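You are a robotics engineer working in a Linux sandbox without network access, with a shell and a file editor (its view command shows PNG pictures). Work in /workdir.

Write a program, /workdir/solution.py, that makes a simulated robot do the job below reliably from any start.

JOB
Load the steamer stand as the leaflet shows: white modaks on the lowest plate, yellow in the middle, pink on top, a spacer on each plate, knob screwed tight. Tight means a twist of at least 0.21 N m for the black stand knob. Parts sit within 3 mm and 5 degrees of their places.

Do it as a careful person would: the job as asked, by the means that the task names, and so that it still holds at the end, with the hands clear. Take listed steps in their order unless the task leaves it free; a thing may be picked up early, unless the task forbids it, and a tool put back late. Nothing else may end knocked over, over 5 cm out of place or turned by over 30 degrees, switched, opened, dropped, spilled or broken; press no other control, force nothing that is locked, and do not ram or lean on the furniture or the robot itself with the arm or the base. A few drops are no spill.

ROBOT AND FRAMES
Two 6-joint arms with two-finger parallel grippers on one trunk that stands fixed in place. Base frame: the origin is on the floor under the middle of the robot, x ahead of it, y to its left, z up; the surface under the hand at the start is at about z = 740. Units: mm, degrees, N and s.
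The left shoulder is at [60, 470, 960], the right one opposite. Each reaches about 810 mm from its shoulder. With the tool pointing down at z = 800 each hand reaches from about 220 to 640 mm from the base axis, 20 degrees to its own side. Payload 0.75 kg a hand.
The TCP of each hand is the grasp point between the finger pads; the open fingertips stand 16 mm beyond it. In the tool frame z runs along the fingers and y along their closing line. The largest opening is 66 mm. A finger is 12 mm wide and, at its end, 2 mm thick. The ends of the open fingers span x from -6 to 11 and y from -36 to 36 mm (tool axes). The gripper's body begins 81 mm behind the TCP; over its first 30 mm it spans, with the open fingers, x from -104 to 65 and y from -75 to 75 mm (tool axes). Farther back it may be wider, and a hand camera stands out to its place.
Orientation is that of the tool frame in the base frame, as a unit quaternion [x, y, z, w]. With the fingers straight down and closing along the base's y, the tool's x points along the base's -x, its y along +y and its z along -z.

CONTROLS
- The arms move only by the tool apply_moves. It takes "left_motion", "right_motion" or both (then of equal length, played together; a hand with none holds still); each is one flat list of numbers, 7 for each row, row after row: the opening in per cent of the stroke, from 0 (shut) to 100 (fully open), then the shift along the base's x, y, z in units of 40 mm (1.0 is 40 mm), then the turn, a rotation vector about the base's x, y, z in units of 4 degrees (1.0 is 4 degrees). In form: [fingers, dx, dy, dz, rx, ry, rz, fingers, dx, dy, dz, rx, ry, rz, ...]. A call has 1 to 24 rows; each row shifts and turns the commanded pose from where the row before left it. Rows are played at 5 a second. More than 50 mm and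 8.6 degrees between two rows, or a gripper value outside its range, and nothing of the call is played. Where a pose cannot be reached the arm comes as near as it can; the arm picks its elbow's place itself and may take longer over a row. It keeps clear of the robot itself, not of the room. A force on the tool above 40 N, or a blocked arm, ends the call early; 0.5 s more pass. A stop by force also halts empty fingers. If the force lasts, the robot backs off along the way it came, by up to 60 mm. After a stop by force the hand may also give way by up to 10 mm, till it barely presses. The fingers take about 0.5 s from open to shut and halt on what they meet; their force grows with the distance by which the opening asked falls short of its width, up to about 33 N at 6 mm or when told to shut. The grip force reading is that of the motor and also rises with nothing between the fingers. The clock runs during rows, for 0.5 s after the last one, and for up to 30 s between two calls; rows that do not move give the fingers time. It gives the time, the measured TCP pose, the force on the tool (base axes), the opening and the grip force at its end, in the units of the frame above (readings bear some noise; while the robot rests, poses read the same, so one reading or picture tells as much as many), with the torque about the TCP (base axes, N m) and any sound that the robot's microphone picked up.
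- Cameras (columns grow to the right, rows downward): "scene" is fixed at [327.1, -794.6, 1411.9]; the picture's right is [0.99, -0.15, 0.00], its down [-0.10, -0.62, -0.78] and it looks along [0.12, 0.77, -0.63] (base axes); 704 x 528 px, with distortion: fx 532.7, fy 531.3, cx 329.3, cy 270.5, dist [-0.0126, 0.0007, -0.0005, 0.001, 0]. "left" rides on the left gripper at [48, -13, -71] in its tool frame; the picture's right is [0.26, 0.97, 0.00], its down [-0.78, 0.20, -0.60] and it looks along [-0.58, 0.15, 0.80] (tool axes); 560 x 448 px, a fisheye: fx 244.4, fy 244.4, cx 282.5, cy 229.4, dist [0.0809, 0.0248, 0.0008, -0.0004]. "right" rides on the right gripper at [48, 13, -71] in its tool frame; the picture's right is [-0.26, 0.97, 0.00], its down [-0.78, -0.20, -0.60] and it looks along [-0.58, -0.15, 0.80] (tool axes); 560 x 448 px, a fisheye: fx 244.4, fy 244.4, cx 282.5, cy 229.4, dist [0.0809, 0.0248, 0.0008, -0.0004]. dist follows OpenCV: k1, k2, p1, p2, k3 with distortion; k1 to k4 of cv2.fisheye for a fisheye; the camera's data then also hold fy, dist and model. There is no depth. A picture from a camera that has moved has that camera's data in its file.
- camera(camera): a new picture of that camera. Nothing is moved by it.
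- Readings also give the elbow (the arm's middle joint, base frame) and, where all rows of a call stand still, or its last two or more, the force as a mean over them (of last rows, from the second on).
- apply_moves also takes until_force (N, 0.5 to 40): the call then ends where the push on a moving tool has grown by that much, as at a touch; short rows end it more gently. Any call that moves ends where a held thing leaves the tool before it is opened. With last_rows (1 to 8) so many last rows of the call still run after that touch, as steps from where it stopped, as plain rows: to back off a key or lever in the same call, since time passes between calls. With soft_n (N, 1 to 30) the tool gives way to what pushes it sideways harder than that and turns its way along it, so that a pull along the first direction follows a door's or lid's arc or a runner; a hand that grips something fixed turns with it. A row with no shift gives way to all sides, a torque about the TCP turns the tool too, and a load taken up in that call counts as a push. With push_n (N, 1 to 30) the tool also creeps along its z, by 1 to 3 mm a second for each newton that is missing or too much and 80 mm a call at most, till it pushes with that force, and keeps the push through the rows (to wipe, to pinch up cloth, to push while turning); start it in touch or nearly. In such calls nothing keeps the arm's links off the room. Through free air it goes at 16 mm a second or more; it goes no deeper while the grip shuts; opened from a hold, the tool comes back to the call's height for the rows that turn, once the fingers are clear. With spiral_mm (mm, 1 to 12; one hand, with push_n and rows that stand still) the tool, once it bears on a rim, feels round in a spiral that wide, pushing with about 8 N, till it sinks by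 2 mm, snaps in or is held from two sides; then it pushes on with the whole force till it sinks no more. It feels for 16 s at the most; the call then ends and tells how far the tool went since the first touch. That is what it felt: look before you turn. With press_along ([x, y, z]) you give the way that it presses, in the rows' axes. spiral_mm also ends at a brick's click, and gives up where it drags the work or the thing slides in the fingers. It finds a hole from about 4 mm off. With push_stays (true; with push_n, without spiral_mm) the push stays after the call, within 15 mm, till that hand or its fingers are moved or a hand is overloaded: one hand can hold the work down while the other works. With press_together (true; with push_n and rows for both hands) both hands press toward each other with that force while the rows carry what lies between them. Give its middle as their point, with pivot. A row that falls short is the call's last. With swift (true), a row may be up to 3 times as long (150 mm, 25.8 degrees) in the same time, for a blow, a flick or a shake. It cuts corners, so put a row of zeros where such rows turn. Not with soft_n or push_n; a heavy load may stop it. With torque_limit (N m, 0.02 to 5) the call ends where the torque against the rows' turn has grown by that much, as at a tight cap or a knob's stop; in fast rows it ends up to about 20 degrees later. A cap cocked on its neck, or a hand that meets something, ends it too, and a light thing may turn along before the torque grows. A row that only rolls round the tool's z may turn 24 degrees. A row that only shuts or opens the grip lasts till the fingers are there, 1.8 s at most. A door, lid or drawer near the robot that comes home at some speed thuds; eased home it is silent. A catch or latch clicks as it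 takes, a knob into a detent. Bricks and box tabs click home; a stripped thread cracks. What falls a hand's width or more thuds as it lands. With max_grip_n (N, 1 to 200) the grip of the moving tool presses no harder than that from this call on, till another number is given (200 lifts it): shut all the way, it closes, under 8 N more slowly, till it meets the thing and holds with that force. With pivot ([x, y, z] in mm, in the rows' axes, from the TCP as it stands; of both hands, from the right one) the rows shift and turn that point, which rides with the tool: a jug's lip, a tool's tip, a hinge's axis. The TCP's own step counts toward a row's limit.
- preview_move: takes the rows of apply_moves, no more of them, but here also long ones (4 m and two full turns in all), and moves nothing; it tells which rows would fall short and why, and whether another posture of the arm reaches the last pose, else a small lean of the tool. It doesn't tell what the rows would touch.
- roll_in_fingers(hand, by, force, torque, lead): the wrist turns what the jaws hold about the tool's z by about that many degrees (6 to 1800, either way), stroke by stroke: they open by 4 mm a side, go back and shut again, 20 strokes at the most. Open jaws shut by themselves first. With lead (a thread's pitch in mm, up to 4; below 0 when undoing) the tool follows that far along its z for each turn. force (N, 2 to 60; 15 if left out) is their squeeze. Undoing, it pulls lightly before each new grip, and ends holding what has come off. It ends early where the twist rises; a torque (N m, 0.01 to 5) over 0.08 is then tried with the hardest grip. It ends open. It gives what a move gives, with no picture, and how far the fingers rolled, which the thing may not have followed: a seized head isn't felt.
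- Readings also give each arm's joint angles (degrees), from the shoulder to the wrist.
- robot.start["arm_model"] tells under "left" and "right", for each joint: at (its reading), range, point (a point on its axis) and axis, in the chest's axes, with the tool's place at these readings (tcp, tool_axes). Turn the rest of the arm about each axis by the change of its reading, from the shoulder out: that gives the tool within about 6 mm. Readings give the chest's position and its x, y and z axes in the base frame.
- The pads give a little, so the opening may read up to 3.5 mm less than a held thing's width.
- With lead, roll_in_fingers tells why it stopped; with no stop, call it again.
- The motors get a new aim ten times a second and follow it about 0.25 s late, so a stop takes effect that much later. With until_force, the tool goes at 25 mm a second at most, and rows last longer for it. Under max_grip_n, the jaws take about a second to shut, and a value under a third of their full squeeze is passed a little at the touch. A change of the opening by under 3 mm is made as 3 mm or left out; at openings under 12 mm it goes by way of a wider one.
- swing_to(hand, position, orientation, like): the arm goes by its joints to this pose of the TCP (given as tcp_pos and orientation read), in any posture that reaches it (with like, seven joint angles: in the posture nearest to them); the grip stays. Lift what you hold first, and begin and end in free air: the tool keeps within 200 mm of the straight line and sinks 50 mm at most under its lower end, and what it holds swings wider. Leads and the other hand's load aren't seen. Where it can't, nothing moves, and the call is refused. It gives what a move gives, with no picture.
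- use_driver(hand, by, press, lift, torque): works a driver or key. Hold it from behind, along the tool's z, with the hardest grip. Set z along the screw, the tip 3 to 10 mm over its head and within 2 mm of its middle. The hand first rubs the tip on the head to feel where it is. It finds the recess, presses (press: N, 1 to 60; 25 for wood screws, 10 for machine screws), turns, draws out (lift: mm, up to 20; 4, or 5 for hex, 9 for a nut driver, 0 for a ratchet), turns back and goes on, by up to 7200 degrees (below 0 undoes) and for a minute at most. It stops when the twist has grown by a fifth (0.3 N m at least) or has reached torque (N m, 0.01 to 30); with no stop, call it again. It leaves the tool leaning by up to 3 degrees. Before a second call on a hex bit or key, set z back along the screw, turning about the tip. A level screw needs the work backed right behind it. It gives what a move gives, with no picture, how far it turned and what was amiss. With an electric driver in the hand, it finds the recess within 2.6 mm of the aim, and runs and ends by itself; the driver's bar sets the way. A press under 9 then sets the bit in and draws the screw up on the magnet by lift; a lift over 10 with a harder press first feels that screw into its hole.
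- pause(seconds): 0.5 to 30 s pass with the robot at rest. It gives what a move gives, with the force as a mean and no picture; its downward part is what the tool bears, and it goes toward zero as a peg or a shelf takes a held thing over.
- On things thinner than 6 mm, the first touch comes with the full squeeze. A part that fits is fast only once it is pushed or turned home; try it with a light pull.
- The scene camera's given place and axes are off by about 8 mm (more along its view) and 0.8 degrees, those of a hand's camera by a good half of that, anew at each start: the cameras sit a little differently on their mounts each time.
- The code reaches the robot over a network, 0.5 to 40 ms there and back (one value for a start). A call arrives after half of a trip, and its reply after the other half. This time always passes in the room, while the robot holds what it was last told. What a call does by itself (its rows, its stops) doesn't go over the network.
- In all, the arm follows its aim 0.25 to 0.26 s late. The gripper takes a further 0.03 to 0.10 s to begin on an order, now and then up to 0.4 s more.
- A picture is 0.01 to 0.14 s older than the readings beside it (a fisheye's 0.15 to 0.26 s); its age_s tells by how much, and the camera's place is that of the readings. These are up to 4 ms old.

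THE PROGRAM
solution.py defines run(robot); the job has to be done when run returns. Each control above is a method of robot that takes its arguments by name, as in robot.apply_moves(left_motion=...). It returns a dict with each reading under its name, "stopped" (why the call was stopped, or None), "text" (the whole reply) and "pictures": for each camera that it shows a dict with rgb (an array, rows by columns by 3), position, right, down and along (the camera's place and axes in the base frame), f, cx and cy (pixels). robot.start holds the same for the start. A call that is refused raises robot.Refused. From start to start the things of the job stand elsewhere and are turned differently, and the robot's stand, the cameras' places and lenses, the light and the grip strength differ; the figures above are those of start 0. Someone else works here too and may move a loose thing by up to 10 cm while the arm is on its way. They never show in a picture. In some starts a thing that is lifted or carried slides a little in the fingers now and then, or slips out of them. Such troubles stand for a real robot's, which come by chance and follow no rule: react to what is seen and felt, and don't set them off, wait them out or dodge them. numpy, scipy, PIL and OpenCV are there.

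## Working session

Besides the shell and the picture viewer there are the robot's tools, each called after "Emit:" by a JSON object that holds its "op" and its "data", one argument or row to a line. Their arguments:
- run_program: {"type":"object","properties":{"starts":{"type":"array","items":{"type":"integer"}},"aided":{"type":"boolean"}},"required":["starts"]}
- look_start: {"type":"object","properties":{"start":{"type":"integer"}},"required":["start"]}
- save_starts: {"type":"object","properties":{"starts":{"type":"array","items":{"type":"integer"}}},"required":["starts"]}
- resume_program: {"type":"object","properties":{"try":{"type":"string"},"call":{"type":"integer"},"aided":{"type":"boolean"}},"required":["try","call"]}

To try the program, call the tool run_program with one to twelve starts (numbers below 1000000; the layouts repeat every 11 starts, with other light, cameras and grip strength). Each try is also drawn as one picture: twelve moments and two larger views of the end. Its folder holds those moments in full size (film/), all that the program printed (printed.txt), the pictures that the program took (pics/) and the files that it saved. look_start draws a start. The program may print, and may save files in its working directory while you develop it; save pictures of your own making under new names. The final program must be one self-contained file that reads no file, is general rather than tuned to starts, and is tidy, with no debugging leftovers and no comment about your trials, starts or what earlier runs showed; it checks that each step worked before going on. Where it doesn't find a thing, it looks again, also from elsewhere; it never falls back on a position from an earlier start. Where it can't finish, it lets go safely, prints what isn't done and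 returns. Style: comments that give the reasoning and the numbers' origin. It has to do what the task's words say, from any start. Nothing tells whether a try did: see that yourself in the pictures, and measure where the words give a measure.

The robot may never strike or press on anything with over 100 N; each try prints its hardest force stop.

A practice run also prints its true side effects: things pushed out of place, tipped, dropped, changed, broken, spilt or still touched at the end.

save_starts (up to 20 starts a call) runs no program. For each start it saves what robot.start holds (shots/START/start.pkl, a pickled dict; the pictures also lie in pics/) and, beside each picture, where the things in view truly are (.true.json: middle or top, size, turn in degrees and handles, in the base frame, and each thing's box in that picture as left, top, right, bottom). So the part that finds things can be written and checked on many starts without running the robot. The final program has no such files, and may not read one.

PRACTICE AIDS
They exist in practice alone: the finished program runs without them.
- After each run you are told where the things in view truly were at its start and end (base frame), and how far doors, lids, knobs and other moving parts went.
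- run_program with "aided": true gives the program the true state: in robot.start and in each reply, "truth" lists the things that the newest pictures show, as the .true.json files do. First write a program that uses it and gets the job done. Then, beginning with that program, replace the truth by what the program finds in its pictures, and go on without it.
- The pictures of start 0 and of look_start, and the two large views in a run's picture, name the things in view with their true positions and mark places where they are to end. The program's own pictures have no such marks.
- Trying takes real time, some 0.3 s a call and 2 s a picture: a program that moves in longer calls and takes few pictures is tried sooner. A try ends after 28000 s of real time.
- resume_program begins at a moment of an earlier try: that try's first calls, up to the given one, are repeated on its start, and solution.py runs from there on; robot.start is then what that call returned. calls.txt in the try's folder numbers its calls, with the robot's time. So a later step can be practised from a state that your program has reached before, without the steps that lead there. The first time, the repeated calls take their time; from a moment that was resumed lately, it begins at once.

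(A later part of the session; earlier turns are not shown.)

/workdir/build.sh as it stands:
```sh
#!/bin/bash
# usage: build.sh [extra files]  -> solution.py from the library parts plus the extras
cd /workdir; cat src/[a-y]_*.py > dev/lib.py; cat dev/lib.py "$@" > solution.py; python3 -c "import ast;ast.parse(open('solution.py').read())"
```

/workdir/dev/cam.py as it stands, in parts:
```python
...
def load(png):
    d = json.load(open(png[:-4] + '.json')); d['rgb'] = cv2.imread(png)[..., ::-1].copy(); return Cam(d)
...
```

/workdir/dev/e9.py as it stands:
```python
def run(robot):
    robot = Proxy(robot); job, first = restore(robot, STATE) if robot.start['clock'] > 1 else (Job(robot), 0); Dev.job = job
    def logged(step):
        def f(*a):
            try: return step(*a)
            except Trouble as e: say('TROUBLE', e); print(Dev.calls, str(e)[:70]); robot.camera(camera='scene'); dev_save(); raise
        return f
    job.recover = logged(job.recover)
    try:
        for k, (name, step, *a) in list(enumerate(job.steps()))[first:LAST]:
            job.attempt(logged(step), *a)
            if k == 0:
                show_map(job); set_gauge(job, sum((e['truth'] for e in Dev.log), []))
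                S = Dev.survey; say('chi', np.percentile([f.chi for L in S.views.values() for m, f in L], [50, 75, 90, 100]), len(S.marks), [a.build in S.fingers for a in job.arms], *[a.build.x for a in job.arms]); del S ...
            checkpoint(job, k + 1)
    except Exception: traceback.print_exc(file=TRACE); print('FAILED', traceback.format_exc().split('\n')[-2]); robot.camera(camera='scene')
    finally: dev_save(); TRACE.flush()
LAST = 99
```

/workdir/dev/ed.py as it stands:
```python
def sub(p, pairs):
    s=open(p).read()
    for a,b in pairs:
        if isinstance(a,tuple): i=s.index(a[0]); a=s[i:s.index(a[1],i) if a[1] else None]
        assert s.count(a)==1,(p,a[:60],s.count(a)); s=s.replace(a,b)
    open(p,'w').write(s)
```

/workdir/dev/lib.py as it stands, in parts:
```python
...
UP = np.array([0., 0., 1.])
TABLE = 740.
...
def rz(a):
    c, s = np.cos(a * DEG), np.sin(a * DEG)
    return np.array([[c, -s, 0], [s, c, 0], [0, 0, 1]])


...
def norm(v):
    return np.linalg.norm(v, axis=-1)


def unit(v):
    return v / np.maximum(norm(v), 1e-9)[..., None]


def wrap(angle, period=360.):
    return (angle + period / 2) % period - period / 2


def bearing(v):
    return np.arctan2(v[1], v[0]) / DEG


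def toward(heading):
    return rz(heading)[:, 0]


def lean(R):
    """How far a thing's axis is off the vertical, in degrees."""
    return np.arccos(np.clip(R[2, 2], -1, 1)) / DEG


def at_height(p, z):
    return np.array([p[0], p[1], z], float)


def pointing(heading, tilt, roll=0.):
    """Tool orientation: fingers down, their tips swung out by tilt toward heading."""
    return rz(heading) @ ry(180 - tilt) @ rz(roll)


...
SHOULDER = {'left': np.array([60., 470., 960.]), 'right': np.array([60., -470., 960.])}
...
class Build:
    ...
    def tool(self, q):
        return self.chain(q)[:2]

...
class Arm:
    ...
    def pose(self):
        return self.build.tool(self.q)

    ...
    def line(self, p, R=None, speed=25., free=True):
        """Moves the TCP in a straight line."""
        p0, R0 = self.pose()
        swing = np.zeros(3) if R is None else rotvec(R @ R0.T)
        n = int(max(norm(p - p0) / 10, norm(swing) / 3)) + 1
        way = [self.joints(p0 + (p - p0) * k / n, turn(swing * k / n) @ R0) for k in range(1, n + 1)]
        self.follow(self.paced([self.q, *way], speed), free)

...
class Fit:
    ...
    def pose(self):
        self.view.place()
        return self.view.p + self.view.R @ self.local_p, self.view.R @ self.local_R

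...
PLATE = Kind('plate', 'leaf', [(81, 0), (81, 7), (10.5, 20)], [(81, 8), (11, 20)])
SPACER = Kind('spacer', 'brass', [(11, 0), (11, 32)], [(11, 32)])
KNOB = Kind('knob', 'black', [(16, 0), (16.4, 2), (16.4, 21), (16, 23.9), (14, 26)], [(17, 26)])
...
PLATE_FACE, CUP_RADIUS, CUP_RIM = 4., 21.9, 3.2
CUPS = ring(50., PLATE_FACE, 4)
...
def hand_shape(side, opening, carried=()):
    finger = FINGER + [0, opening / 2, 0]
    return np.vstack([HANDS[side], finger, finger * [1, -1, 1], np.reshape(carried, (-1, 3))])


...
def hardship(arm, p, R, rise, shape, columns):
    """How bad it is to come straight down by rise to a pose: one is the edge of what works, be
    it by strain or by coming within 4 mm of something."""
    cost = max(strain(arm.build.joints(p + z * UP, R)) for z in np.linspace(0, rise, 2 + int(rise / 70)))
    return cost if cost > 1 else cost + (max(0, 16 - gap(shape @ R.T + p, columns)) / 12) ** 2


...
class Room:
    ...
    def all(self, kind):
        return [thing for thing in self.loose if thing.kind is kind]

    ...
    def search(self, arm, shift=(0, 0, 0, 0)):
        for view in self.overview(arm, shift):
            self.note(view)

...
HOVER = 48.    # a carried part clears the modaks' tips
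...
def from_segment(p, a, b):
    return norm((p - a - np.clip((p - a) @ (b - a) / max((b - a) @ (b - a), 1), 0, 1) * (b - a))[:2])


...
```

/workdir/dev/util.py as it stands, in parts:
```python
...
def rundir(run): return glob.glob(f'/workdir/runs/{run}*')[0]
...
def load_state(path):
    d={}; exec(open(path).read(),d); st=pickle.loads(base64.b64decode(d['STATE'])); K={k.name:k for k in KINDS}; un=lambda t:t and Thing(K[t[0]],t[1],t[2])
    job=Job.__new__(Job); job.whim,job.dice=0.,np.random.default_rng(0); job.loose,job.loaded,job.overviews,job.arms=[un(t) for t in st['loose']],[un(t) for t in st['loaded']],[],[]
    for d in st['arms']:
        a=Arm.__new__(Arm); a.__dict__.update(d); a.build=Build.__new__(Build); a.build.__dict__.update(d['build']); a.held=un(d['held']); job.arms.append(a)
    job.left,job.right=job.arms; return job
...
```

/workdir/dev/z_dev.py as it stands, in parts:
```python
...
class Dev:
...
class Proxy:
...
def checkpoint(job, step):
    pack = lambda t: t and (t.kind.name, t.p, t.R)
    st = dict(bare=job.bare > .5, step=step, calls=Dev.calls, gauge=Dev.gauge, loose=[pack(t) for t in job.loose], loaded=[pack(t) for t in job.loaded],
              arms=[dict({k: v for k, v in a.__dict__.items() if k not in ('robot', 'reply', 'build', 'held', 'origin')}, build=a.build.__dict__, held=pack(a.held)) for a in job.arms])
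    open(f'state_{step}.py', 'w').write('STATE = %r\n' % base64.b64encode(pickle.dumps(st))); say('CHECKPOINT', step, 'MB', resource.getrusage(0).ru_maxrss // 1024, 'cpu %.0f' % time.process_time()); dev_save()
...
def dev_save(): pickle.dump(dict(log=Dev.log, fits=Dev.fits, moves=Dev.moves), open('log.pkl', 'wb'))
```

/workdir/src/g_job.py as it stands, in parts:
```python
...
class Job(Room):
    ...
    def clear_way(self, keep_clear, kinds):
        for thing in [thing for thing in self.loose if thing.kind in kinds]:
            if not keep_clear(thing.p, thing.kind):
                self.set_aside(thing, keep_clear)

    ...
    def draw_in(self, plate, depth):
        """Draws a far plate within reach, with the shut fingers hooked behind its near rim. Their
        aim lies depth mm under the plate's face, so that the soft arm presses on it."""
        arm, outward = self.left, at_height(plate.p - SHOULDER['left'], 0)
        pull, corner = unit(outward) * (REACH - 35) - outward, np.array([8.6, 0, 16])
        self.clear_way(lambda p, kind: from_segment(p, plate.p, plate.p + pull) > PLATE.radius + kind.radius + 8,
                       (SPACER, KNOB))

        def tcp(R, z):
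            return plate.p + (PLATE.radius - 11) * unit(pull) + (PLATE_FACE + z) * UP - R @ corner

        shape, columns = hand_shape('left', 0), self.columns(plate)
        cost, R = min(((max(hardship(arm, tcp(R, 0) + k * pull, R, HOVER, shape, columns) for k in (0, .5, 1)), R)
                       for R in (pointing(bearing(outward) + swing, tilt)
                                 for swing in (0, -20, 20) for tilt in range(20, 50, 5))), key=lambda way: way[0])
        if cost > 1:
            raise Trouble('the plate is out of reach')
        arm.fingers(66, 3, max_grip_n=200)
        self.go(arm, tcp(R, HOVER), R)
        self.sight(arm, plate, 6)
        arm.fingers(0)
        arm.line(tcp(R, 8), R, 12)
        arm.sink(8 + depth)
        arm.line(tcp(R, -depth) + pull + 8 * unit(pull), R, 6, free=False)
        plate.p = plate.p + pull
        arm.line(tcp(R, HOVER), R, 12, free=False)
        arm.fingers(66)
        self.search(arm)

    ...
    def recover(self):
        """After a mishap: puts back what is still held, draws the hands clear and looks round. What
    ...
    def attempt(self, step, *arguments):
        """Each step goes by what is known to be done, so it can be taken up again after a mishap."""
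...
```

```bash
cd /workdir/runs; sed -n 243,300p 048_start314/trace.txt | cut -c1-170 | grep -v search; cat > /workdir/dev/v4.py <<'EOF'
from util import *
import re
run='048_start314'
L=pickle.load(open(rundir(run)+'/log.pkl','rb'))
b=load_state(rundir(run)+'/state_1.py').left.build
np.set_printoptions(precision=1)
for n,side,tag,free,q0,path,k,q,bias,pay in L['moves']:
    if 'draw_in' in tag and 'sweep' not in tag:
        def c(q): p,R=b.tool(q); return p+R@[8.6,0,16]
        print(n,tag,k,'aim',c(path[-1]),'got',c(q),'tilt %.0f'%(180-lean(b.tool(q)[1])), 'bias',bias[1:3])
EOF
cd /workdir/dev; python3 v4.py; grep -h -c draw_in /workdir/runs/04*/trace.txt | tr '\n' ' '
```

```text
[464 996s]    see_modak<carry_modak yellow modak [318.1 -68.5 826.3] lean 0.3 d [ 0.1 -0.1 -0.1 -0.3  0.1 18.5] seen 1.00 share 0.60 fill 0.96 
[464 996s]  -> placed [ 1.1 -0.5 -0.1] True 
[466 1002s] CHECKPOINT 7 MB 339 cpu 53
[466 1002s] thread plate 
[466 1002s] draw_in plate [689.5  70.9 740. ] 
[469 1009s]    sight<draw_in plate [690.   71.5 740.1] lean 0.2 d [ 0.5  0.6  0.1 -0.  -0.2  0.2] holes 24 
[470 1011s]    shut 0.0 19.5 q [-38.  54.  60.  35.  37. -43.]
[472 1017s]    sink 16.0 [-1.3  0.7 -6.4] F [-3.7, 2.7, 4.1]
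[483 1043s] draw_in plate [689.4  71.  740. ] 
[486 1051s]    sight<draw_in plate [689.4  73.1 739.5] lean 0.3 d [ 0.   2.1 -0.5  0.3 -0.1  0.4] holes 23 
[487 1053s]    shut 0.0 19.4 q [-37.  55.  59.  34.  37. -42.]
[489 1059s]    sink 19.0 [-0.7  0.5 -6.6] F [-8.8, 7.0, 5.3]
[500 1085s] draw_in plate [689.9  70.6 740. ] 
[503 1093s]    sight<draw_in plate [689.9  71.7 739.7] lean 0.1 d [ 0.   1.2 -0.3  0.  -0.1  0.1] holes 23 
[504 1095s]    shut 0.0 19.3 q [-37.  54.  59.  34.  37. -41.]
[506 1102s]    sink 22.0 [ 0.1 -0.5 -4.7] F [-1.3, -0.6, 7.0]
[517 1128s] TROUBLE no plate is within reach
[518 1128s] recover
[538 1173s] thread plate 
[544 1189s] draw_in plate [690.   70.1 740. ] 
[547 1196s]    sight<draw_in plate [690.8  70.3 740. ] lean 0.2 d [ 0.8  0.2  0.  -0.  -0.2  0.4] holes 24 
[548 1198s]    shut 0.0 18.7 q [-38.  54.  60.  34.  37. -42.]
[550 1204s]    sink 16.0 [-0.9 -0.1 -5.7] F [-1.2, 0.2, 3.2]
[561 1230s] draw_in plate [691.1  69.9 740. ] 
[564 1238s]    sight<draw_in plate [691.   70.3 740. ] lean 0.2 d [-0.2  0.4 -0.   0.  -0.2  0.2] holes 24 
[565 1239s]    shut 0.0 18.5 q [-37.  55.  59.  34.  37. -42.]
[567 1246s]    sink 19.0 [-0.2  0.2 -5.5] F [-4.5, 2.9, 6.1]
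[578 1272s] draw_in plate [689.9  70.2 740. ] 
[581 1280s]    sight<draw_in plate [691.7  70.2 739.9] lean 0.1 d [ 1.8  0.  -0.1  0.  -0.1  0.1] holes 24 
[582 1282s]    shut 0.0 20.4 q [-37.  55.  59.  34.  37. -42.]
[584 1288s]    sink 22.0 [ 0.1 -0.5 -5.6] F [-6.1, 4.8, 7.0]
[595 1314s] TROUBLE no plate is within reach
[596 1314s] recover
[616 1360s] thread plate 
[622 1376s] draw_in plate [691.8  69.3 740. ] 
[625 1383s]    sight<draw_in plate [691.8  68.7 739.8] lean 0.1 d [ 0.1 -0.6 -0.2 -0.1 -0.1 -0.2] holes 24 
[626 1385s]    shut 0.0 19.4 q [-37.  55.  58.  33.  38. -41.]
[628 1391s]    sink 16.0 [-1.1  0.7 -7.9] F [2.5, -1.9, 1.2]
[639 1416s] locate_rod h0 t44
[641 1424s]    rod -1.36 at 79
[643 1426s]    rod -0.65 at 99
[645 1429s]    rod -0.03 at 117
[645 1429s]  -> locate_rod [307.4 -19.1 740. ]
[645 1429s] take left plate [636.7 105.3 740. ] h-45 t44
[648 1437s]    sight<take plate [636.  104.5 739.8] lean 0.4 d [-0.7 -0.9 -0.2 -0.4  0.1 -0.3] holes 20 
[650 1442s]    settle True 1 [-0.2 -0.1 -0.6 -0.2  0.2 -0.4]
[651 1442s]    sight<take plate [635.7 104.2 740.1] lean 0.5 d [-0.3 -0.3  0.3 -0.1 -0.  -0.1] holes 14 
471 line<draw_in 8 aim [630.9 109.  752.1] got [629.2 108.3 754.4] tilt 40 bias [-0.1  0.3]
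473 line<draw_in 17 aim [573.2 145.6 736.1] got [574.9 143.2 740.7] tilt 40 bias [0.  0.1]
474 line<draw_in 9 aim [579.9 141.3 792.1] got [579.7 141.5 791.8] tilt 40 bias [0.  0.1]
488 line<draw_in 8 aim [630.3 110.6 751.5] got [631.4 110.2 754.9] tilt 40 bias [-0.   0.3]
490 line<draw_in 18 aim [572.7 147.1 732.5] got [576.2 143.2 740.5] tilt 41 bias [0.  0.4]
491 line<draw_in 9 aim [579.4 142.8 791.5] got [579.4 143.3 792. ] tilt 40 bias [0.  0.4]
505 line<draw_in 8 aim [630.8 109.2 751.7] got [630.7 109.5 752.7] tilt 40 bias [-0.   0.6]
507 line<draw_in 18 aim [572.7 146.1 729.7] got [576.7 141.3 740.7] tilt 41 bias [0.  0.6]
508 line<draw_in 9 aim [579.4 141.8 791.7] got [578.1 143.7 788.6] tilt 40 bias [0.  0.6]
549 line<draw_in 8 aim [631.7 107.8 752. ] got [631.8 109.3 753.8] tilt 40 bias [-0.   0.3]
551 line<draw_in 17 aim [573.2 144.9 736. ] got [575.4 143.3 740.4] tilt 40 bias [0.1 0.1]
552 line<draw_in 9 aim [580.  140.6 792. ] got [579.4 141.7 790.6] tilt 40 bias [0.1 0.1]
566 line<draw_in 8 aim [631.8 107.8 752. ] got [632.2 108.7 753.4] tilt 40 bias [ 0.2 -0. ]
568 line<draw_in 18 aim [572.5 145.4 733. ] got [576.3 143.2 740.6] tilt 41 bias [ 0.2 -0.1]
569 line<draw_in 9 aim [579.3 141.1 792. ] got [579.2 140.  791.7] tilt 40 bias [ 0.2 -0.1]
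583 line<draw_in 8 aim [632.6 107.7 751.9] got [632.2 107.3 753.6] tilt 40 bias [0.2 0.1]
585 line<draw_in 18 aim [574.3 144.7 729.9] got [579.3 139.9 740.6] tilt 41 bias [0.2 0. ]
586 line<draw_in 9 aim [581.  140.5 791.9] got [581.1 141.3 790. ] tilt 40 bias [0.2 0. ]
627 line<draw_in 8 aim [632.7 106.2 751.8] got [632.5 105.6 752.1] tilt 40 bias [0.2 0.1]
629 line<draw_in 17 aim [572.7 144.3 735.8] got [577.5 142.  745.5] tilt 41 bias [0.2 0.1]
630 line<draw_in 8 aim [579.4 140.  791.8] got [578.9 140.6 789.8] tilt 40 bias [0.2 0.1]
2 2 0 0 4 0 0 2 0 0 0 0 0 0 0 0 0 0 0 0 2 6 0 0 0 0 2 6 0 0 14 0 0 0 
```

```bash
cd /workdir/dev; cat > v4.py <<'EOF'
from util import *
import re
np.set_printoptions(precision=1)
for d in sorted(glob.glob('/workdir/runs/0[34]*')):
    try: T=open(d+'/trace.txt').read()
    except Exception: continue
    if 'draw_in' not in T: continue
    run=d.split('/')[-1]; L=pickle.load(open(d+'/log.pkl','rb'))
    st=sorted(glob.glob(d+'/state_*.py'))
    if not st or 'moves' not in L: continue
    b=load_state(st[0]).left.build
    def c(q): p,R=b.tool(q); return p+R@[8.6,0,16]
    for f in L['fits']:
        if 'draw_in' in f[-1]:
            n,_,p,R=f[:4]; M=[m for m in L['moves'] if n<m[0]<=n+4]
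            if len(M)<3: continue
            land=c(M[1][7]); end=c(M[2][7]); v=land-p
            print(run,n,'phi %.0f'%abs(wrap(bearing(v)-bearing(R[:,0]),90)),'r %.0f'%norm(v[:2]),'from cup %.1f'%norm((v@R-CUPS)[:,:2]).min(),'land z %.1f'%land[2],'end z %.1f'%end[2],'tilt %.0f'%(180-lean(b.tool(M[1][7])[1])), 'pull %.0f'%norm((end-land)[:2]))
EOF
python3 v4.py
```

```text
030_start35 425 phi 3 r 70 from cup 19.8 land z 743.8 end z 744.6 tilt 35 pull 45
030_start36 453 phi 13 r 72 from cup 25.3 land z 747.3 end z 739.9 tilt 30 pull 40
030_start36 470 phi 11 r 71 from cup 23.8 land z 747.2 end z 739.8 tilt 29 pull 37
030_start36 487 phi 12 r 70 from cup 23.9 land z 743.2 end z 743.5 tilt 30 pull 36
032_start46 425 phi 1 r 71 from cup 21.3 land z 744.1 end z 744.6 tilt 35 pull 43
032_start47 449 phi 11 r 70 from cup 23.5 land z 742.9 end z 743.0 tilt 30 pull 38
032_start50 406 phi 9 r 70 from cup 22.0 land z 745.2 end z 745.5 tilt 40 pull 61
034_start57 448 phi 2 r 71 from cup 20.6 land z 743.8 end z 744.9 tilt 35 pull 42
034_start58 461 phi 11 r 71 from cup 24.1 land z 743.7 end z 743.6 tilt 30 pull 40
034_start61 425 phi 8 r 72 from cup 23.2 land z 745.1 end z 745.2 tilt 39 pull 61
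040_start101 430 phi 0 r 73 from cup 23.2 land z 744.2 end z 744.2 tilt 35 pull 43
040_start115 453 phi 5 r 70 from cup 20.7 land z 743.8 end z 744.4 tilt 30 pull 48
040_start149 434 phi 9 r 71 from cup 23.1 land z 748.5 end z 741.0 tilt 40 pull 65
040_start149 451 phi 9 r 69 from cup 21.6 land z 745.3 end z 746.3 tilt 40 pull 61
041_start156 446 phi 3 r 71 from cup 20.7 land z 744.2 end z 744.9 tilt 35 pull 46
046_start101 504 phi 0 r 72 from cup 22.2 land z 744.6 end z 744.2 tilt 35 pull 43
046_start300 543 phi 13 r 69 from cup 23.3 land z 747.4 end z 740.0 tilt 30 pull 40
046_start300 560 phi 11 r 69 from cup 21.9 land z 746.7 end z 740.0 tilt 30 pull 40
046_start300 577 phi 11 r 68 from cup 20.7 land z 747.8 end z 740.0 tilt 30 pull 40
047_start310 435 phi 0 r 73 from cup 22.5 land z 744.7 end z 744.4 tilt 34 pull 43
047_start311 462 phi 10 r 71 from cup 23.5 land z 747.5 end z 740.0 tilt 30 pull 41
047_start311 479 phi 12 r 72 from cup 24.8 land z 746.5 end z 740.1 tilt 30 pull 38
047_start311 496 phi 11 r 71 from cup 24.3 land z 746.6 end z 740.1 tilt 30 pull 37
048_start314 469 phi 6 r 73 from cup 23.4 land z 747.9 end z 740.7 tilt 39 pull 63
048_start314 486 phi 8 r 71 from cup 22.6 land z 748.3 end z 740.5 tilt 40 pull 63
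048_start314 503 phi 7 r 71 from cup 21.7 land z 748.0 end z 740.7 tilt 40 pull 63
048_start314 547 phi 7 r 71 from cup 22.2 land z 748.1 end z 740.4 tilt 40 pull 65
048_start314 564 phi 7 r 71 from cup 22.2 land z 747.8 end z 740.6 tilt 40 pull 65
048_start314 581 phi 6 r 68 from cup 19.3 land z 748.0 end z 740.6 tilt 40 pull 62
048_start314 625 phi 5 r 71 from cup 21.7 land z 744.2 end z 745.5 tilt 40 pull 65
```

```bash
cd /workdir && python3 - <<'EOF'
import sys; sys.path.insert(0,'dev')
from ed import sub
sub('src/g_job.py', [(('        """Draws a far plate within reach','        self.clear_way(lambda p, kind: from_segment'),
'''        """Draws a far plate within reach, with the shut fingers hooked into a cup or, midway between
        two cups, behind the rim: on top of a cup's ring they would find no hold. Their aim lies depth
        mm under the plate's face, so that the soft arm presses on it."""
        arm, inward, yaw = self.left, at_height(SHOULDER['left'] - plate.p, 0), bearing(plate.R[:, 0])
        eighths = round((bearing(inward) - yaw) / 45)
        edge = PLATE.radius if eighths % 2 else CUPS[0, 0] + CUP_RADIUS
        pull, corner = (norm(inward) - REACH + 35) * toward(yaw + 45 * eighths), np.array([8.6, 0, 16])
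'''),
("plate.p + (PLATE.radius - 11) * unit(pull)", "plate.p + (edge - 11) * unit(pull)"),
("pointing(bearing(outward) + swing, tilt)", "pointing(bearing(-inward) + swing, tilt)")])
EOF
cat > dev/e12.py <<'EOF'
def run(robot):
    global REACH
    robot = Proxy(robot); job = Job(robot); Dev.job = job
    job.attempt(job.survey); checkpoint(job, 1)
    for plate in sorted(job.all(PLATE), key=lambda t: -norm((t.p - SHOULDER['left'])[:2])):
        p0, d = plate.p.copy(), norm((plate.p - SHOULDER['left'])[:2])
        if d < 560: continue
        REACH = min(720, d - 8); yaw = bearing(plate.R[:, 0]); e = round((bearing(SHOULDER['left'] - p0) - yaw) / 45)
        try: job.draw_in(plate, 8)
        except Trouble as t: print('trouble', t); job.recover(); continue
        now = min(job.all(PLATE), key=lambda t: norm(t.p - p0)); w = toward(yaw + 45 * e)
        print('dist %.0f' % d, 'rim' if e % 2 else 'cup', 'wanted %.0f' % (d - REACH + 35), 'got %.0f aside %.0f' % ((now.p - p0) @ w, (now.p - p0) @ np.cross(UP, w)), 'turn %.0f' % wrap(bearing(now.R[:, 0]) - yaw, 90))
    dev_save()
EOF
./build.sh dev/z_dev.py dev/e9.py dev/e12.py; sed -n '/def draw_in/,/def fetch_plate/p' src/g_job.py
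```

```text
    def draw_in(self, plate, depth):
        """Draws a far plate within reach, with the shut fingers hooked into a cup or, midway between
        two cups, behind the rim: on top of a cup's ring they would find no hold. Their aim lies depth
        mm under the plate's face, so that the soft arm presses on it."""
        arm, inward, yaw = self.left, at_height(SHOULDER['left'] - plate.p, 0), bearing(plate.R[:, 0])
        eighths = round((bearing(inward) - yaw) / 45)
        edge = PLATE.radius if eighths % 2 else CUPS[0, 0] + CUP_RADIUS
        pull, corner = (norm(inward) - REACH + 35) * toward(yaw + 45 * eighths), np.array([8.6, 0, 16])
        self.clear_way(lambda p, kind: from_segment(p, plate.p, plate.p + pull) > PLATE.radius + kind.radius + 8,
                       (SPACER, KNOB))

        def tcp(R, z):
            return plate.p + (edge - 11) * unit(pull) + (PLATE_FACE + z) * UP - R @ corner

        shape, columns = hand_shape('left', 0), self.columns(plate)
        cost, R = min(((max(hardship(arm, tcp(R, 0) + k * pull, R, HOVER, shape, columns) for k in (0, .5, 1)), R)
                       for R in (pointing(bearing(-inward) + swing, tilt)
                                 for swing in (0, -20, 20) for tilt in range(20, 50, 5))), key=lambda way: way[0])
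        if cost > 1:
            raise Trouble('the plate is out of reach')
        arm.fingers(66, 3, max_grip_n=200)
        self.go(arm, tcp(R, HOVER), R)
        self.sight(arm, plate, 6)
        arm.fingers(0)
        arm.line(tcp(R, 8), R, 12)
        arm.sink(8 + depth)
        arm.line(tcp(R, -depth) + pull + 8 * unit(pull), R, 6, free=False)
        plate.p = plate.p + pull
        arm.line(tcp(R, HOVER), R, 12, free=False)
        arm.fingers(66)
        self.search(arm)

    def fetch_plate(self):
```

Emit:
{"op": "run_program", "data": {
  "starts": [314,311,310]
}}

```text
start 314: the program ran to its end; ended at 256 s after 98 calls; force stops 0; side effects: none; picture: runs/049_start314/film.png
truly, at the start (base frame, mm): steamer stand foot middle [646.0, -110.0, 840.0], turned 93.0 degrees; steamer plate middle [388.0, 36.0, 750.0], turned 47.0 degrees; brass spacer middle [370.0, 220.0, 756.0], turned -30.0 degrees; white modak middle [488.0, -421.0, 764.0], turned -12.0 degrees; white modak middle [478.0, -277.0, 764.0], turned -86.0 degrees; white modak middle [694.0, -263.0, 764.0], turned -113.0 degrees; white modak middle [698.0, -335.0, 764.0], turned -76.0 degrees; steamer plate middle [680.0, 85.0, 750.0], turned -70.0 degrees; brass spacer middle [417.0, 232.0, 756.0], turned -122.0 degrees; yellow modak middle [703.0, -406.0, 764.0], turned -39.0 degrees; yellow modak middle [627.0, -339.0, 764.0], turned 173.0 degrees; yellow modak middle [560.0, -416.0, 764.0], turned 99.0 degrees; yellow modak middle [622.0, -268.0, 764.0], turned 136.0 degrees; steamer plate middle [696.0, 284.0, 750.0], turned -54.0 degrees; brass spacer middle [486.0, 381.0, 756.0], turned -152.0 degrees; pink modak middle [550.0, -272.0, 764.0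], turned 25.0 degrees
truly, at the end (base frame, mm): steamer stand foot middle [646.0, -110.0, 840.0], turned 93.0 degrees; steamer plate middle [388.0, 36.0, 750.0], turned 47.0 degrees; brass spacer middle [370.0, 220.0, 756.0], turned -30.0 degrees; white modak middle [488.0, -421.0, 764.0], turned -12.0 degrees; white modak middle [478.0, -277.0, 764.0], turned -86.0 degrees; white modak middle [694.0, -263.0, 764.0], turned -113.0 degrees; white modak middle [698.0, -335.0, 764.0], turned -76.0 degrees; steamer plate middle [632.0, 108.0, 750.0], turned -70.0 degrees; brass spacer middle [417.0, 232.0, 756.0], turned -122.0 degrees; yellow modak middle [703.0, -406.0, 764.0], turned -39.0 degrees; yellow modak middle [627.0, -339.0, 764.0], turned 173.0 degrees; yellow modak middle [560.0, -416.0, 764.0], turned 99.0 degrees; yellow modak middle [622.0, -268.0, 764.0], turned 136.0 degrees; steamer plate middle [661.0, 289.0, 750.0], turned -54.0 degrees; brass spacer middle [486.0, 381.0, 756.0], turned -152.0 degrees; pink modak middle [550.0, -272.0, 764.0], turned 25.0 degrees
dist 744 cup wanted 59 got 51 aside -1 turn -1
dist 680 cup wanted 43 got 36 aside 0 turn -0

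start 311: the program ran to its end; ended at 284 s after 114 calls; force stops 0; side effects: none; picture: runs/049_start311/film.png
truly, at the start (base frame, mm): steamer stand foot middle [594.0, -87.0, 840.0], turned 85.0 degrees; steamer plate middle [431.0, 99.0, 750.0], turned -84.0 degrees; brass spacer middle [272.0, 172.0, 756.0], turned -163.0 degrees; white modak middle [470.0, -439.0, 764.0], turned 2.0 degrees; white modak middle [425.0, -303.0, 764.0], turned -72.0 degrees; white modak middle [631.0, -236.0, 764.0], turned -99.0 degrees; white modak middle [653.0, -304.0, 764.0], turned -62.0 degrees; steamer plate middle [689.0, 116.0, 750.0], turned -86.0 degrees; brass spacer middle [412.0, 291.0, 756.0], turned -117.0 degrees; yellow modak middle [675.0, -372.0, 764.0], turned -25.0 degrees; yellow modak middle [585.0, -326.0, 764.0], turned -173.0 degrees; yellow modak middle [538.0, -417.0, 764.0], turned 113.0 degrees; yellow modak middle [562.0, -258.0, 764.0], turned 150.0 degrees; steamer plate middle [626.0, 376.0, 750.0], turned -86.0 degrees; brass spacer middle [509.0, 327.0, 756.0], turned -164.0 degrees; pink modak middle [494.0, -280.0, 764.0], turned 39.0 degrees
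truly, at the end (base frame, mm): steamer stand foot middle [594.0, -87.0, 840.0], turned 85.0 degrees; steamer plate middle [431.0, 99.0, 750.0], turned -84.0 degrees; brass spacer middle [272.0, 172.0, 756.0], turned -163.0 degrees; white modak middle [470.0, -439.0, 764.0], turned 2.0 degrees; white modak middle [425.0, -303.0, 764.0], turned -72.0 degrees; white modak middle [631.0, -236.0, 764.0], turned -99.0 degrees; white modak middle [653.0, -304.0, 764.0], turned -62.0 degrees; steamer plate middle [661.0, 140.0, 750.0], turned -85.0 degrees; brass spacer middle [412.0, 291.0, 756.0], turned -117.0 degrees; yellow modak middle [675.0, -372.0, 764.0], turned -25.0 degrees; yellow modak middle [585.0, -326.0, 764.0], turned -173.0 degrees; yellow modak middle [538.0, -417.0, 764.0], turned 113.0 degrees; yellow modak middle [562.0, -258.0, 764.0], turned 150.0 degrees; steamer plate middle [623.0, 376.0, 750.0], turned -86.0 degrees; brass spacer middle [496.0, 314.0, 756.0], turned -160.0 degrees; pink modak middle [494.0, -280.0, 764.0], turned 39.0 degrees
dist 721 cup wanted 43 got 37 aside -1 turn 0
dist 573 rim wanted 43 got 3 aside 0 turn -0

start 310: the program ran to its end; ended at 259 s after 99 calls; force stops 0; side effects: none; picture: runs/049_start310/film.png
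truly, at the start (base frame, mm): steamer stand foot middle [448.0, -67.0, 840.0], turned 160.0 degrees; steamer plate middle [458.0, 172.0, 750.0], turned -87.0 degrees; brass spacer middle [407.0, 404.0, 756.0], turned 109.0 degrees; white modak middle [450.0, -427.0, 764.0], turned -18.0 degrees; white modak middle [455.0, -283.0, 764.0], turned -92.0 degrees; white modak middle [671.0, -290.0, 764.0], turned -119.0 degrees; white modak middle [668.0, -362.0, 764.0], turned -82.0 degrees; steamer plate middle [689.0, 114.0, 750.0], turned -75.0 degrees; brass spacer middle [520.0, 390.0, 756.0], turned -3.0 degrees; yellow modak middle [666.0, -434.0, 764.0], turned -45.0 degrees; yellow modak middle [596.0, -360.0, 764.0], turned 167.0 degrees; yellow modak middle [522.0, -429.0, 764.0], turned 93.0 degrees; yellow modak middle [599.0, -288.0, 764.0], turned 130.0 degrees; steamer plate middle [758.0, 330.0, 750.0], turned -79.0 degrees; brass spacer middle [462.0, 327.0, 756.0], turned -130.0 degrees; pink modak middle [527.0, -285.0, 764.0], turned 19.0 degrees
truly, at the end (base frame, mm): steamer stand foot middle [448.0, -67.0, 840.0], turned 160.0 degrees; steamer plate middle [458.0, 172.0, 750.0], turned -87.0 degrees; brass spacer middle [407.0, 404.0, 756.0], turned 109.0 degrees; white modak middle [450.0, -427.0, 764.0], turned -18.0 degrees; white modak middle [455.0, -283.0, 764.0], turned -92.0 degrees; white modak middle [671.0, -290.0, 764.0], turned -119.0 degrees; white modak middle [668.0, -362.0, 764.0], turned -82.0 degrees; steamer plate middle [657.0, 131.0, 750.0], turned -76.0 degrees; brass spacer middle [520.0, 390.0, 756.0], turned -3.0 degrees; yellow modak middle [666.0, -434.0, 764.0], turned -45.0 degrees; yellow modak middle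 [596.0, -360.0, 764.0], turned 167.0 degrees; yellow modak middle [522.0, -429.0, 764.0], turned 93.0 degrees; yellow modak middle [599.0, -288.0, 764.0], turned 130.0 degrees; steamer plate middle [756.0, 329.0, 750.0], turned -79.0 degrees; brass spacer middle [462.0, 327.0, 756.0], turned -130.0 degrees; pink modak middle [527.0, -285.0, 764.0], turned 19.0 degrees
dist 728 cup wanted 43 got 36 aside 2 turn -0
dist 718 rim wanted 43 got 5 aside -2 turn -0
```

```bash
cd /workdir && python3 - <<'EOF'
import sys; sys.path.insert(0,'dev')
from ed import sub
sub('src/g_job.py', [(('        """Draws a far plate within reach',"        shape, columns = hand_shape('left', 0)"),
'''        """Draws a far plate within reach, with the shut fingers hooked into its nearest cup: its rim
        gives them no hold. It swings in behind that cup, by about half. The fingers' aim lies depth
        mm under the plate's face, so that the soft arm presses on it."""
        arm, inward = self.left, at_height(SHOULDER['left'] - plate.p, 0)
        pull, corner = unit(inward) * (norm(inward) - REACH + 35), np.array([8.6, 0, 16])
        cup = max(CUPS, key=lambda cup: plate.R @ cup @ pull)
        end = at_height(plate.p + pull + (plate.R @ cup - norm(cup) * unit(pull)) / 2, TABLE)
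        self.clear_way(lambda p, kind: from_segment(p, plate.p, end) > PLATE.radius + kind.radius + 12, (SPACER, KNOB))

        def tcp(R, z):
            return plate.p + plate.R @ cup + CUP_RADIUS / 2 * unit(pull) + z * UP - R @ corner

'''),
("        plate.p = plate.p + pull\n        arm.line(tcp(R, HOVER), R, 12, free=False)\n", "        arm.line(arm.pose()[0] + HOVER * UP, R, 12, free=False)\n        plate.p = end\n"),
("pull + 8 * unit(pull)", "pull + CUP_RADIUS / 2 * unit(pull)")])
sub('dev/e12.py', [("w = toward(yaw + 45 * e)","w = unit(at_height(SHOULDER['left'] - p0, 0))"),("'rim' if e % 2 else 'cup'","'phi %.0f' % wrap(bearing(w) - yaw, 90)")])
EOF
./build.sh dev/z_dev.py dev/e9.py dev/e12.py; awk 'length>120' dev/lib.py
```

```text
(no output)
```

Emit:
{"op": "run_program", "data": {
  "starts": [311,310,313]
}}

```text
start 311: the program ran to its end; ended at 254 s after 97 calls; force stops 0; side effects: none; picture: runs/050_start311/film.png
truly, at the start (base frame, mm): steamer stand foot middle [594.0, -87.0, 840.0], turned 85.0 degrees; steamer plate middle [431.0, 99.0, 750.0], turned -84.0 degrees; brass spacer middle [272.0, 172.0, 756.0], turned -163.0 degrees; white modak middle [470.0, -439.0, 764.0], turned 2.0 degrees; white modak middle [425.0, -303.0, 764.0], turned -72.0 degrees; white modak middle [631.0, -236.0, 764.0], turned -99.0 degrees; white modak middle [653.0, -304.0, 764.0], turned -62.0 degrees; steamer plate middle [689.0, 116.0, 750.0], turned -86.0 degrees; brass spacer middle [412.0, 291.0, 756.0], turned -117.0 degrees; yellow modak middle [675.0, -372.0, 764.0], turned -25.0 degrees; yellow modak middle [585.0, -326.0, 764.0], turned -173.0 degrees; yellow modak middle [538.0, -417.0, 764.0], turned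 113.0 degrees; yellow modak middle [562.0, -258.0, 764.0], turned 150.0 degrees; steamer plate middle [626.0, 376.0, 750.0], turned -86.0 degrees; brass spacer middle [509.0, 327.0, 756.0], turned -164.0 degrees; pink modak middle [494.0, -280.0, 764.0], turned 39.0 degrees
truly, at the end (base frame, mm): steamer stand foot middle [594.0, -87.0, 840.0], turned 85.0 degrees; steamer plate middle [431.0, 99.0, 750.0], turned -84.0 degrees; brass spacer middle [272.0, 172.0, 756.0], turned -163.0 degrees; white modak middle [470.0, -439.0, 764.0], turned 2.0 degrees; white modak middle [425.0, -303.0, 764.0], turned -72.0 degrees; white modak middle [631.0, -236.0, 764.0], turned -99.0 degrees; white modak middle [653.0, -304.0, 764.0], turned -62.0 degrees; steamer plate middle [654.0, 138.0, 750.0], turned -85.0 degrees; brass spacer middle [412.0, 291.0, 756.0], turned -117.0 degrees; yellow modak middle [675.0, -372.0, 764.0], turned -25.0 degrees; yellow modak middle [585.0, -326.0, 764.0], turned -173.0 degrees; yellow modak middle [538.0, -417.0, 764.0], turned 113.0 degrees; yellow modak middle [562.0, -258.0, 764.0], turned 150.0 degrees; steamer plate middle [591.0, 391.0, 750.0], turned -79.0 degrees; brass spacer middle [509.0, 327.0, 756.0], turned -164.0 degrees; pink modak middle [494.0, -280.0, 764.0], turned 39.0 degrees
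dist 721 phi 11 wanted 43 got 44 aside -3 turn 1
dist 571 phi 31 wanted 43 got 35 aside -6 turn 7

start 310: the program ran to its end; ended at 257 s after 99 calls; force stops 0; side effects: none; picture: runs/050_start310/film.png
truly, at the start (base frame, mm): steamer stand foot middle [448.0, -67.0, 840.0], turned 160.0 degrees; steamer plate middle [458.0, 172.0, 750.0], turned -87.0 degrees; brass spacer middle [407.0, 404.0, 756.0], turned 109.0 degrees; white modak middle [450.0, -427.0, 764.0], turned -18.0 degrees; white modak middle [455.0, -283.0, 764.0], turned -92.0 degrees; white modak middle [671.0, -290.0, 764.0], turned -119.0 degrees; white modak middle [668.0, -362.0, 764.0], turned -82.0 degrees; steamer plate middle [689.0, 114.0, 750.0], turned -75.0 degrees; brass spacer middle [520.0, 390.0, 756.0], turned -3.0 degrees; yellow modak middle [666.0, -434.0, 764.0], turned -45.0 degrees; yellow modak middle [596.0, -360.0, 764.0], turned 167.0 degrees; yellow modak middle [522.0, -429.0, 764.0], turned 93.0 degrees; yellow modak middle [599.0, -288.0, 764.0], turned 130.0 degrees; steamer plate middle [758.0, 330.0, 750.0], turned -79.0 degrees; brass spacer middle [462.0, 327.0, 756.0], turned -130.0 degrees; pink modak middle [527.0, -285.0, 764.0], turned 19.0 degrees
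truly, at the end (base frame, mm): steamer stand foot middle [448.0, -67.0, 840.0], turned 160.0 degrees; steamer plate middle [458.0, 172.0, 750.0], turned -87.0 degrees; brass spacer middle [407.0, 404.0, 756.0], turned 109.0 degrees; white modak middle [450.0, -427.0, 764.0], turned -18.0 degrees; white modak middle [455.0, -283.0, 764.0], turned -92.0 degrees; white modak middle [671.0, -290.0, 764.0], turned -119.0 degrees; white modak middle [668.0, -362.0, 764.0], turned -82.0 degrees; steamer plate middle [651.0, 44.0, 750.0], turned -75.0 degrees; brass spacer middle [520.0, 390.0, 756.0], turned -3.0 degrees; yellow modak middle [666.0, -434.0, 764.0], turned -45.0 degrees; yellow modak middle [596.0, -360.0, 764.0], turned 167.0 degrees; yellow modak middle [522.0, -429.0, 764.0], turned 93.0 degrees; yellow modak middle [599.0, -288.0, 764.0], turned 130.0 degrees; steamer plate middle [721.0, 341.0, 750.0], turned -75.0 degrees; brass spacer middle [462.0, 327.0, 756.0], turned -130.0 degrees; pink modak middle [527.0, -285.0, 764.0], turned 19.0 degrees
trouble the plate is not where it was
dist 717 phi 23 wanted 43 got 37 aside -4 turn 4

start 313: the program ran to its end; ended at 244 s after 95 calls; force stops 0; side effects: none; picture: runs/050_start313/film.png
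truly, at the start (base frame, mm): steamer stand foot middle [453.0, 35.0, 840.0], turned -114.0 degrees; steamer plate middle [513.0, 245.0, 750.0], turned -105.0 degrees; brass spacer middle [528.0, 527.0, 756.0], turned -122.0 degrees; white modak middle [474.0, -321.0, 764.0], turned -23.0 degrees; white modak middle [492.0, -178.0, 764.0], turned -97.0 degrees; white modak middle [706.0, -205.0, 764.0], turned -124.0 degrees; white modak middle [697.0, -277.0, 764.0], turned -87.0 degrees; steamer plate middle [737.0, 226.0, 750.0], turned -72.0 degrees; brass spacer middle [535.0, 377.0, 756.0], turned -67.0 degrees; yellow modak middle [688.0, -348.0, 764.0], turned -50.0 degrees; yellow modak middle [626.0, -268.0, 764.0], turned 162.0 degrees; yellow modak middle [545.0, -330.0, 764.0], turned 88.0 degrees; yellow modak middle [635.0, -196.0, 764.0], turned 125.0 degrees; steamer plate middle [773.0, 467.0, 750.0], turned -37.0 degrees; brass spacer middle [374.0, 381.0, 756.0], turned 3.0 degrees; pink modak middle [564.0, -187.0, 764.0], turned 14.0 degrees
truly, at the end (base frame, mm): steamer stand foot middle [453.0, 35.0, 840.0], turned -114.0 degrees; steamer plate middle [513.0, 245.0, 750.0], turned -105.0 degrees; brass spacer middle [528.0, 527.0, 756.0], turned -122.0 degrees; white modak middle [474.0, -321.0, 764.0], turned -23.0 degrees; white modak middle [492.0, -178.0, 764.0], turned -97.0 degrees; white modak middle [706.0, -205.0, 764.0], turned -124.0 degrees; white modak middle [697.0, -277.0, 764.0], turned -87.0 degrees; steamer plate middle [699.0, 241.0, 750.0], turned -71.0 degrees; brass spacer middle [535.0, 377.0, 756.0], turned -67.0 degrees; yellow modak middle [688.0, -348.0, 764.0], turned -50.0 degrees; yellow modak middle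 [626.0, -268.0, 764.0], turned 162.0 degrees; yellow modak middle [545.0, -330.0, 764.0], turned 88.0 degrees; yellow modak middle [635.0, -196.0, 764.0], turned 125.0 degrees; steamer plate middle [733.0, 465.0, 750.0], turned -40.0 degrees; brass spacer middle [374.0, 381.0, 756.0], turned 3.0 degrees; pink modak middle [564.0, -187.0, 764.0], turned 14.0 degrees
dist 719 phi 8 wanted 43 got 42 aside -1 turn 1
dist 711 phi -9 wanted 43 got 40 aside 2 turn -4
```

```bash
cd /workdir/dev; cat > v5.py <<'EOF'
from util import *
import re
np.set_printoptions(precision=0)
num=lambda t: np.array([float(x) for x in re.findall(r'-?[\d.]+',t)])
tot=0
for d in sorted(glob.glob('/workdir/runs/0[234]*')):
    if int(d.split('/')[-1][:3])<25: continue
    try: T=open(d+'/trace.txt').read().split('\n')
    except Exception: continue
    tot+=any('CHECKPOINT 11' in l for l in T)
    for i,l in enumerate(T):
        m=re.search(r'sight<(\w+) (.*) NO FIT (\[.*?\])',l)
        if m and m[1]!='set_down':
            nxt=[num(k[1]) for x in T[i+1:i+25] for k in [re.search(r'(?:take \w+|draw_in|set_aside|sight<bring_stand) '+m[2]+r' (\[.*?\])',x)] if k][:1]
            print(d.split('/')[-1],l.split()[0],m[1],m[2],num(m[3])[:2],*[n[:2] for n in nxt])
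print(tot)
job=load_state(rundir('048_start314')+'/state_1.py'); arm=job.left; corner=np.array([8.6,0,16]); shape=hand_shape('left',0)
for top in 45,50:
  for dist in range(740,860,10):
    p=at_height(SHOULDER['left'],TABLE)+dist*toward(-33); u=-toward(-33); pull=u*(dist-685)
    c=min((max(hardship(arm,p+61*u+4*UP-R@corner+k*pull,R,48,shape,[]) for k in (0,.5,1)),t) for t in range(20,top+1,5) for R in [pointing(-33,t)])
    print(dist,'%.2f'%c[0],c[1],end=' | ')
  print()
EOF
python3 v5.py
```

```text
025_start1 [144 take spacer [467. 220.] [396. 192.]
025_start7 [432 take plate [741. 470.] [778. 423.]
027_start13 [162 take white modak [ 667. -366.] [ 654. -338.]
027_start15 [164 take white modak [ 697. -314.] [ 481. -243.]
028_start18 [59 bring_stand stand [535.  38.] [594.  31.]
028_start22 [367 take yellow modak [ 506. -320.] [ 573. -314.]
028_start27 [566 take plate [712. 293.] [736. 230.]
029_start23 [138 take spacer [466. 219.] [461. 121.]
030_start33 [124 take spacer [364. 286.] [365. 286.]
030_start33 [149 take spacer [365. 286.] [364. 286.]
030_start33 [174 take spacer [364. 286.] [365. 285.]
030_start33 [199 take spacer [365. 285.] [364. 286.]
030_start33 [224 take spacer [364. 286.] [365. 285.]
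030_start33 [250 take spacer [365. 285.] [364. 285.]
030_start35 [202 take white modak [ 668. -367.] [ 666. -368.]
030_start36 [229 take white modak [ 664. -294.] [ 628. -256.]
030_start37 [321 take yellow modak [ 701. -385.] [ 627. -242.]
031_start39 [210 take white modak [ 699. -349.] [ 698. -349.]
031_start39 [234 take white modak [ 699. -349.] [ 697. -349.]
031_start39 [255 take white modak [ 699. -349.] [ 696. -350.]
031_start39 [277 take white modak [ 699. -349.] [ 697. -349.]
031_start39 [362 take white modak [ 695. -351.] [ 693. -351.]
031_start39 [383 take white modak [ 695. -351.] [ 693. -351.]
031_start39 [436 take white modak [ 694. -351.]
031_start40 [584 take pink modak [ 436. -149.] [ 515. -205.]
031_start42 [93 take plate [467. 123.] [466. 124.]
031_start42 [160 take plate [466. 119.] [465. 119.]
031_start42 [188 take plate [467. 119.] [465. 119.]
031_start42 [219 take plate [463. 121.] [465. 119.]
031_start43 [141 take white modak [ 462. -219.] [ 483. -243.]
032_start47 [64 take plate [436. 103.] [436. 168.]
040_start115 [274 take plate [771. 471.] [736. 230.]
040_start120 [239 take white modak [ 466. -221.] [ 488. -251.]
040_start129 [399 take yellow modak [ 519. -495.] [ 456. -491.]
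040_start149 [558 take pink modak [ 556. -354.] [ 553. -283.]
041_start156 [399 take yellow modak [ 519. -434.] [ 440. -410.]
044_start300 [247 take spacer [496. 439.] [463. 366.]
045_start129 [66 take spacer [368. 219.] [446. 160.]
046_start300 [108 take plate [439. 123.] [488. 110.]
047_start308 [675 take pink modak [ 369. -364.] [ 398. -422.]
047_start309 [365 take yellow modak [ 586. -315.] [ 585. -383.]
047_start311 [166 take white modak [ 663. -295.] [ 658. -325.]
048_start314 [69 take plate [395.  26.] [411. -34.]
66
740 0.06 35 | 750 0.22 35 | 760 0.43 40 | 770 0.45 40 | 780 1.07 40 | 790 1.10 45 | 800 2.17 45 | 810 inf 20 | 820 inf 20 | 830 inf 20 | 840 inf 20 | 850 inf 20 | 
740 0.06 35 | 750 0.22 35 | 760 0.43 40 | 770 0.45 40 | 780 1.07 40 | 790 1.10 45 | 800 2.17 45 | 810 2.76 50 | 820 4.92 50 | 830 inf 20 | 840 inf 20 | 850 inf 20 | 
```

```bash
cd /workdir/dev; cat > v6.py <<'EOF'
from util import *
import re
np.set_printoptions(precision=0)
num=lambda t: np.array([float(x) for x in re.findall(r'-?[\d.]+',t)])
for d in sorted(glob.glob('/workdir/runs/0[34]*')):
    if int(d.split('/')[-1][:3])<33: continue
    try: T=open(d+'/trace.txt').read().split('\n'); L=pickle.load(open(d+'/log.pkl','rb')); job=load_state(d+'/state_1.py')
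    except Exception: continue
    for i,l in enumerate(T):
        m=re.search(r'\[(\d+) .*sight<bring_stand stand (\[.*?\])',l)
        if not m: continue
        n=int(m[1]); p0=num(m[2])[:2]; nxt=None
        for x in T[i+1:]:
            k=re.search(r'(-> locate_rod|sight<bring_stand stand) (\[.*?\])',x)
            if k: nxt=num(k[2])[:2]; kind=k[1][:5]; break
        M=[m for m in L['moves'] if n<m[0]<n+22 and 'bring_stand' in m[2] and m[9]>0]
        if not M or nxt is None: continue
        b=getattr(job,M[0][1]).build; a,R=b.tool(M[0][4]); e,Re=b.tool(M[-1][7]); exp=(e+Re@(at_height(np.r_[p0,0]-a,0)@R))[:2]
        h=bearing(np.cross(Re[:,1],UP)); err=(np.r_[nxt-exp,0]@rz(h))[:2]
        if norm(err)>4 or kind=='sight': print(d.split('/')[-1],n,M[0][1],p0,'exp',exp,'found',nxt,kind,'err ahead/side',err,'z %.0f tilt %.0f'%(a[2],180-lean(R)),'pull vs heading %.0f'%wrap(bearing(exp-p0)-h),len(M))
EOF
python3 v6.py; sed -n '/def rod_grip/,/def bring_stand/p' ../src/g_job.py
```

```text
041_start197 56 left [393. -27.] exp [313. -23.] found [309. -27.] -> lo err ahead/side [ 6. -1.] z 803 tilt 52 pull vs heading -60 3
047_start307 59 left [392. -26.] exp [312. -24.] found [351.  43.] sight err ahead/side [-78.  -3.] z 804 tilt 52 pull vs heading -58 6
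047_start308 67 right [548. -57.] exp [315. -20.] found [313. -16.] -> lo err ahead/side [5. 2.] z 803 tilt 52 pull vs heading 81 6
048_start315 67 left [534.  41.] exp [311. -19.] found [374.   2.] sight err ahead/side [-35.  57.] z 801 tilt 52 pull vs heading -62 9
048_start315 178 right [301. -25.] exp [311. -14.] found [312. -10.] -> lo err ahead/side [ 4. -2.] z 803 tilt 52 pull vs heading -53 3
048_start317 67 right [623. -88.] exp [316. -20.] found [278.  35.] sight err ahead/side [56. 38.] z 804 tilt 52 pull vs heading 77 9
    def rod_grip(self, stand, track):
        """The arm that slides the stand along the track most easily, and its pose for a place of the
        stand and a distance short of the rod. A low grip is the steadiest; a high and flat one
        reaches farther and clears the robot's base."""
        def pose(arm, rise, tilt, swing, p, back=0.):
            heading = bearing(p - SHOULDER[arm.side]) + swing
            return at_height(p, BOSS_TOP + rise) - (back + 2) * toward(heading), pointing(heading, tilt)

        columns, shapes, found = self.columns(stand), {arm: hand_shape(arm.side, 66) for arm in self.arms}, []
        for way in itertools.product(self.arms, (32, 75, 120), (44, SLANT, 60, 68), range(-60, 61, 10)):
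            arm, rise, tilt, _ = way
            cost = max(hardship(arm, *pose(*way, p, back), 0, shapes[arm], columns) for p in track for back in (0, 50))
            if cost < 1:
                found.append((cost + rise / 150 + abs(tilt - SLANT) / 80 + self.whim * self.dice.random(), way))
        if not found:
            raise Trouble('the stand is out of reach')
        way = min(found, key=lambda item: item[0])[1]
        return way[0], functools.partial(pose, *way)

    def bring_stand(self):
```

```bash
cd /workdir && ./build.sh && cp solution.py dev/final_d.py && ./build.sh dev/z_dev.py dev/e9.py
```

```text
(no output)
```

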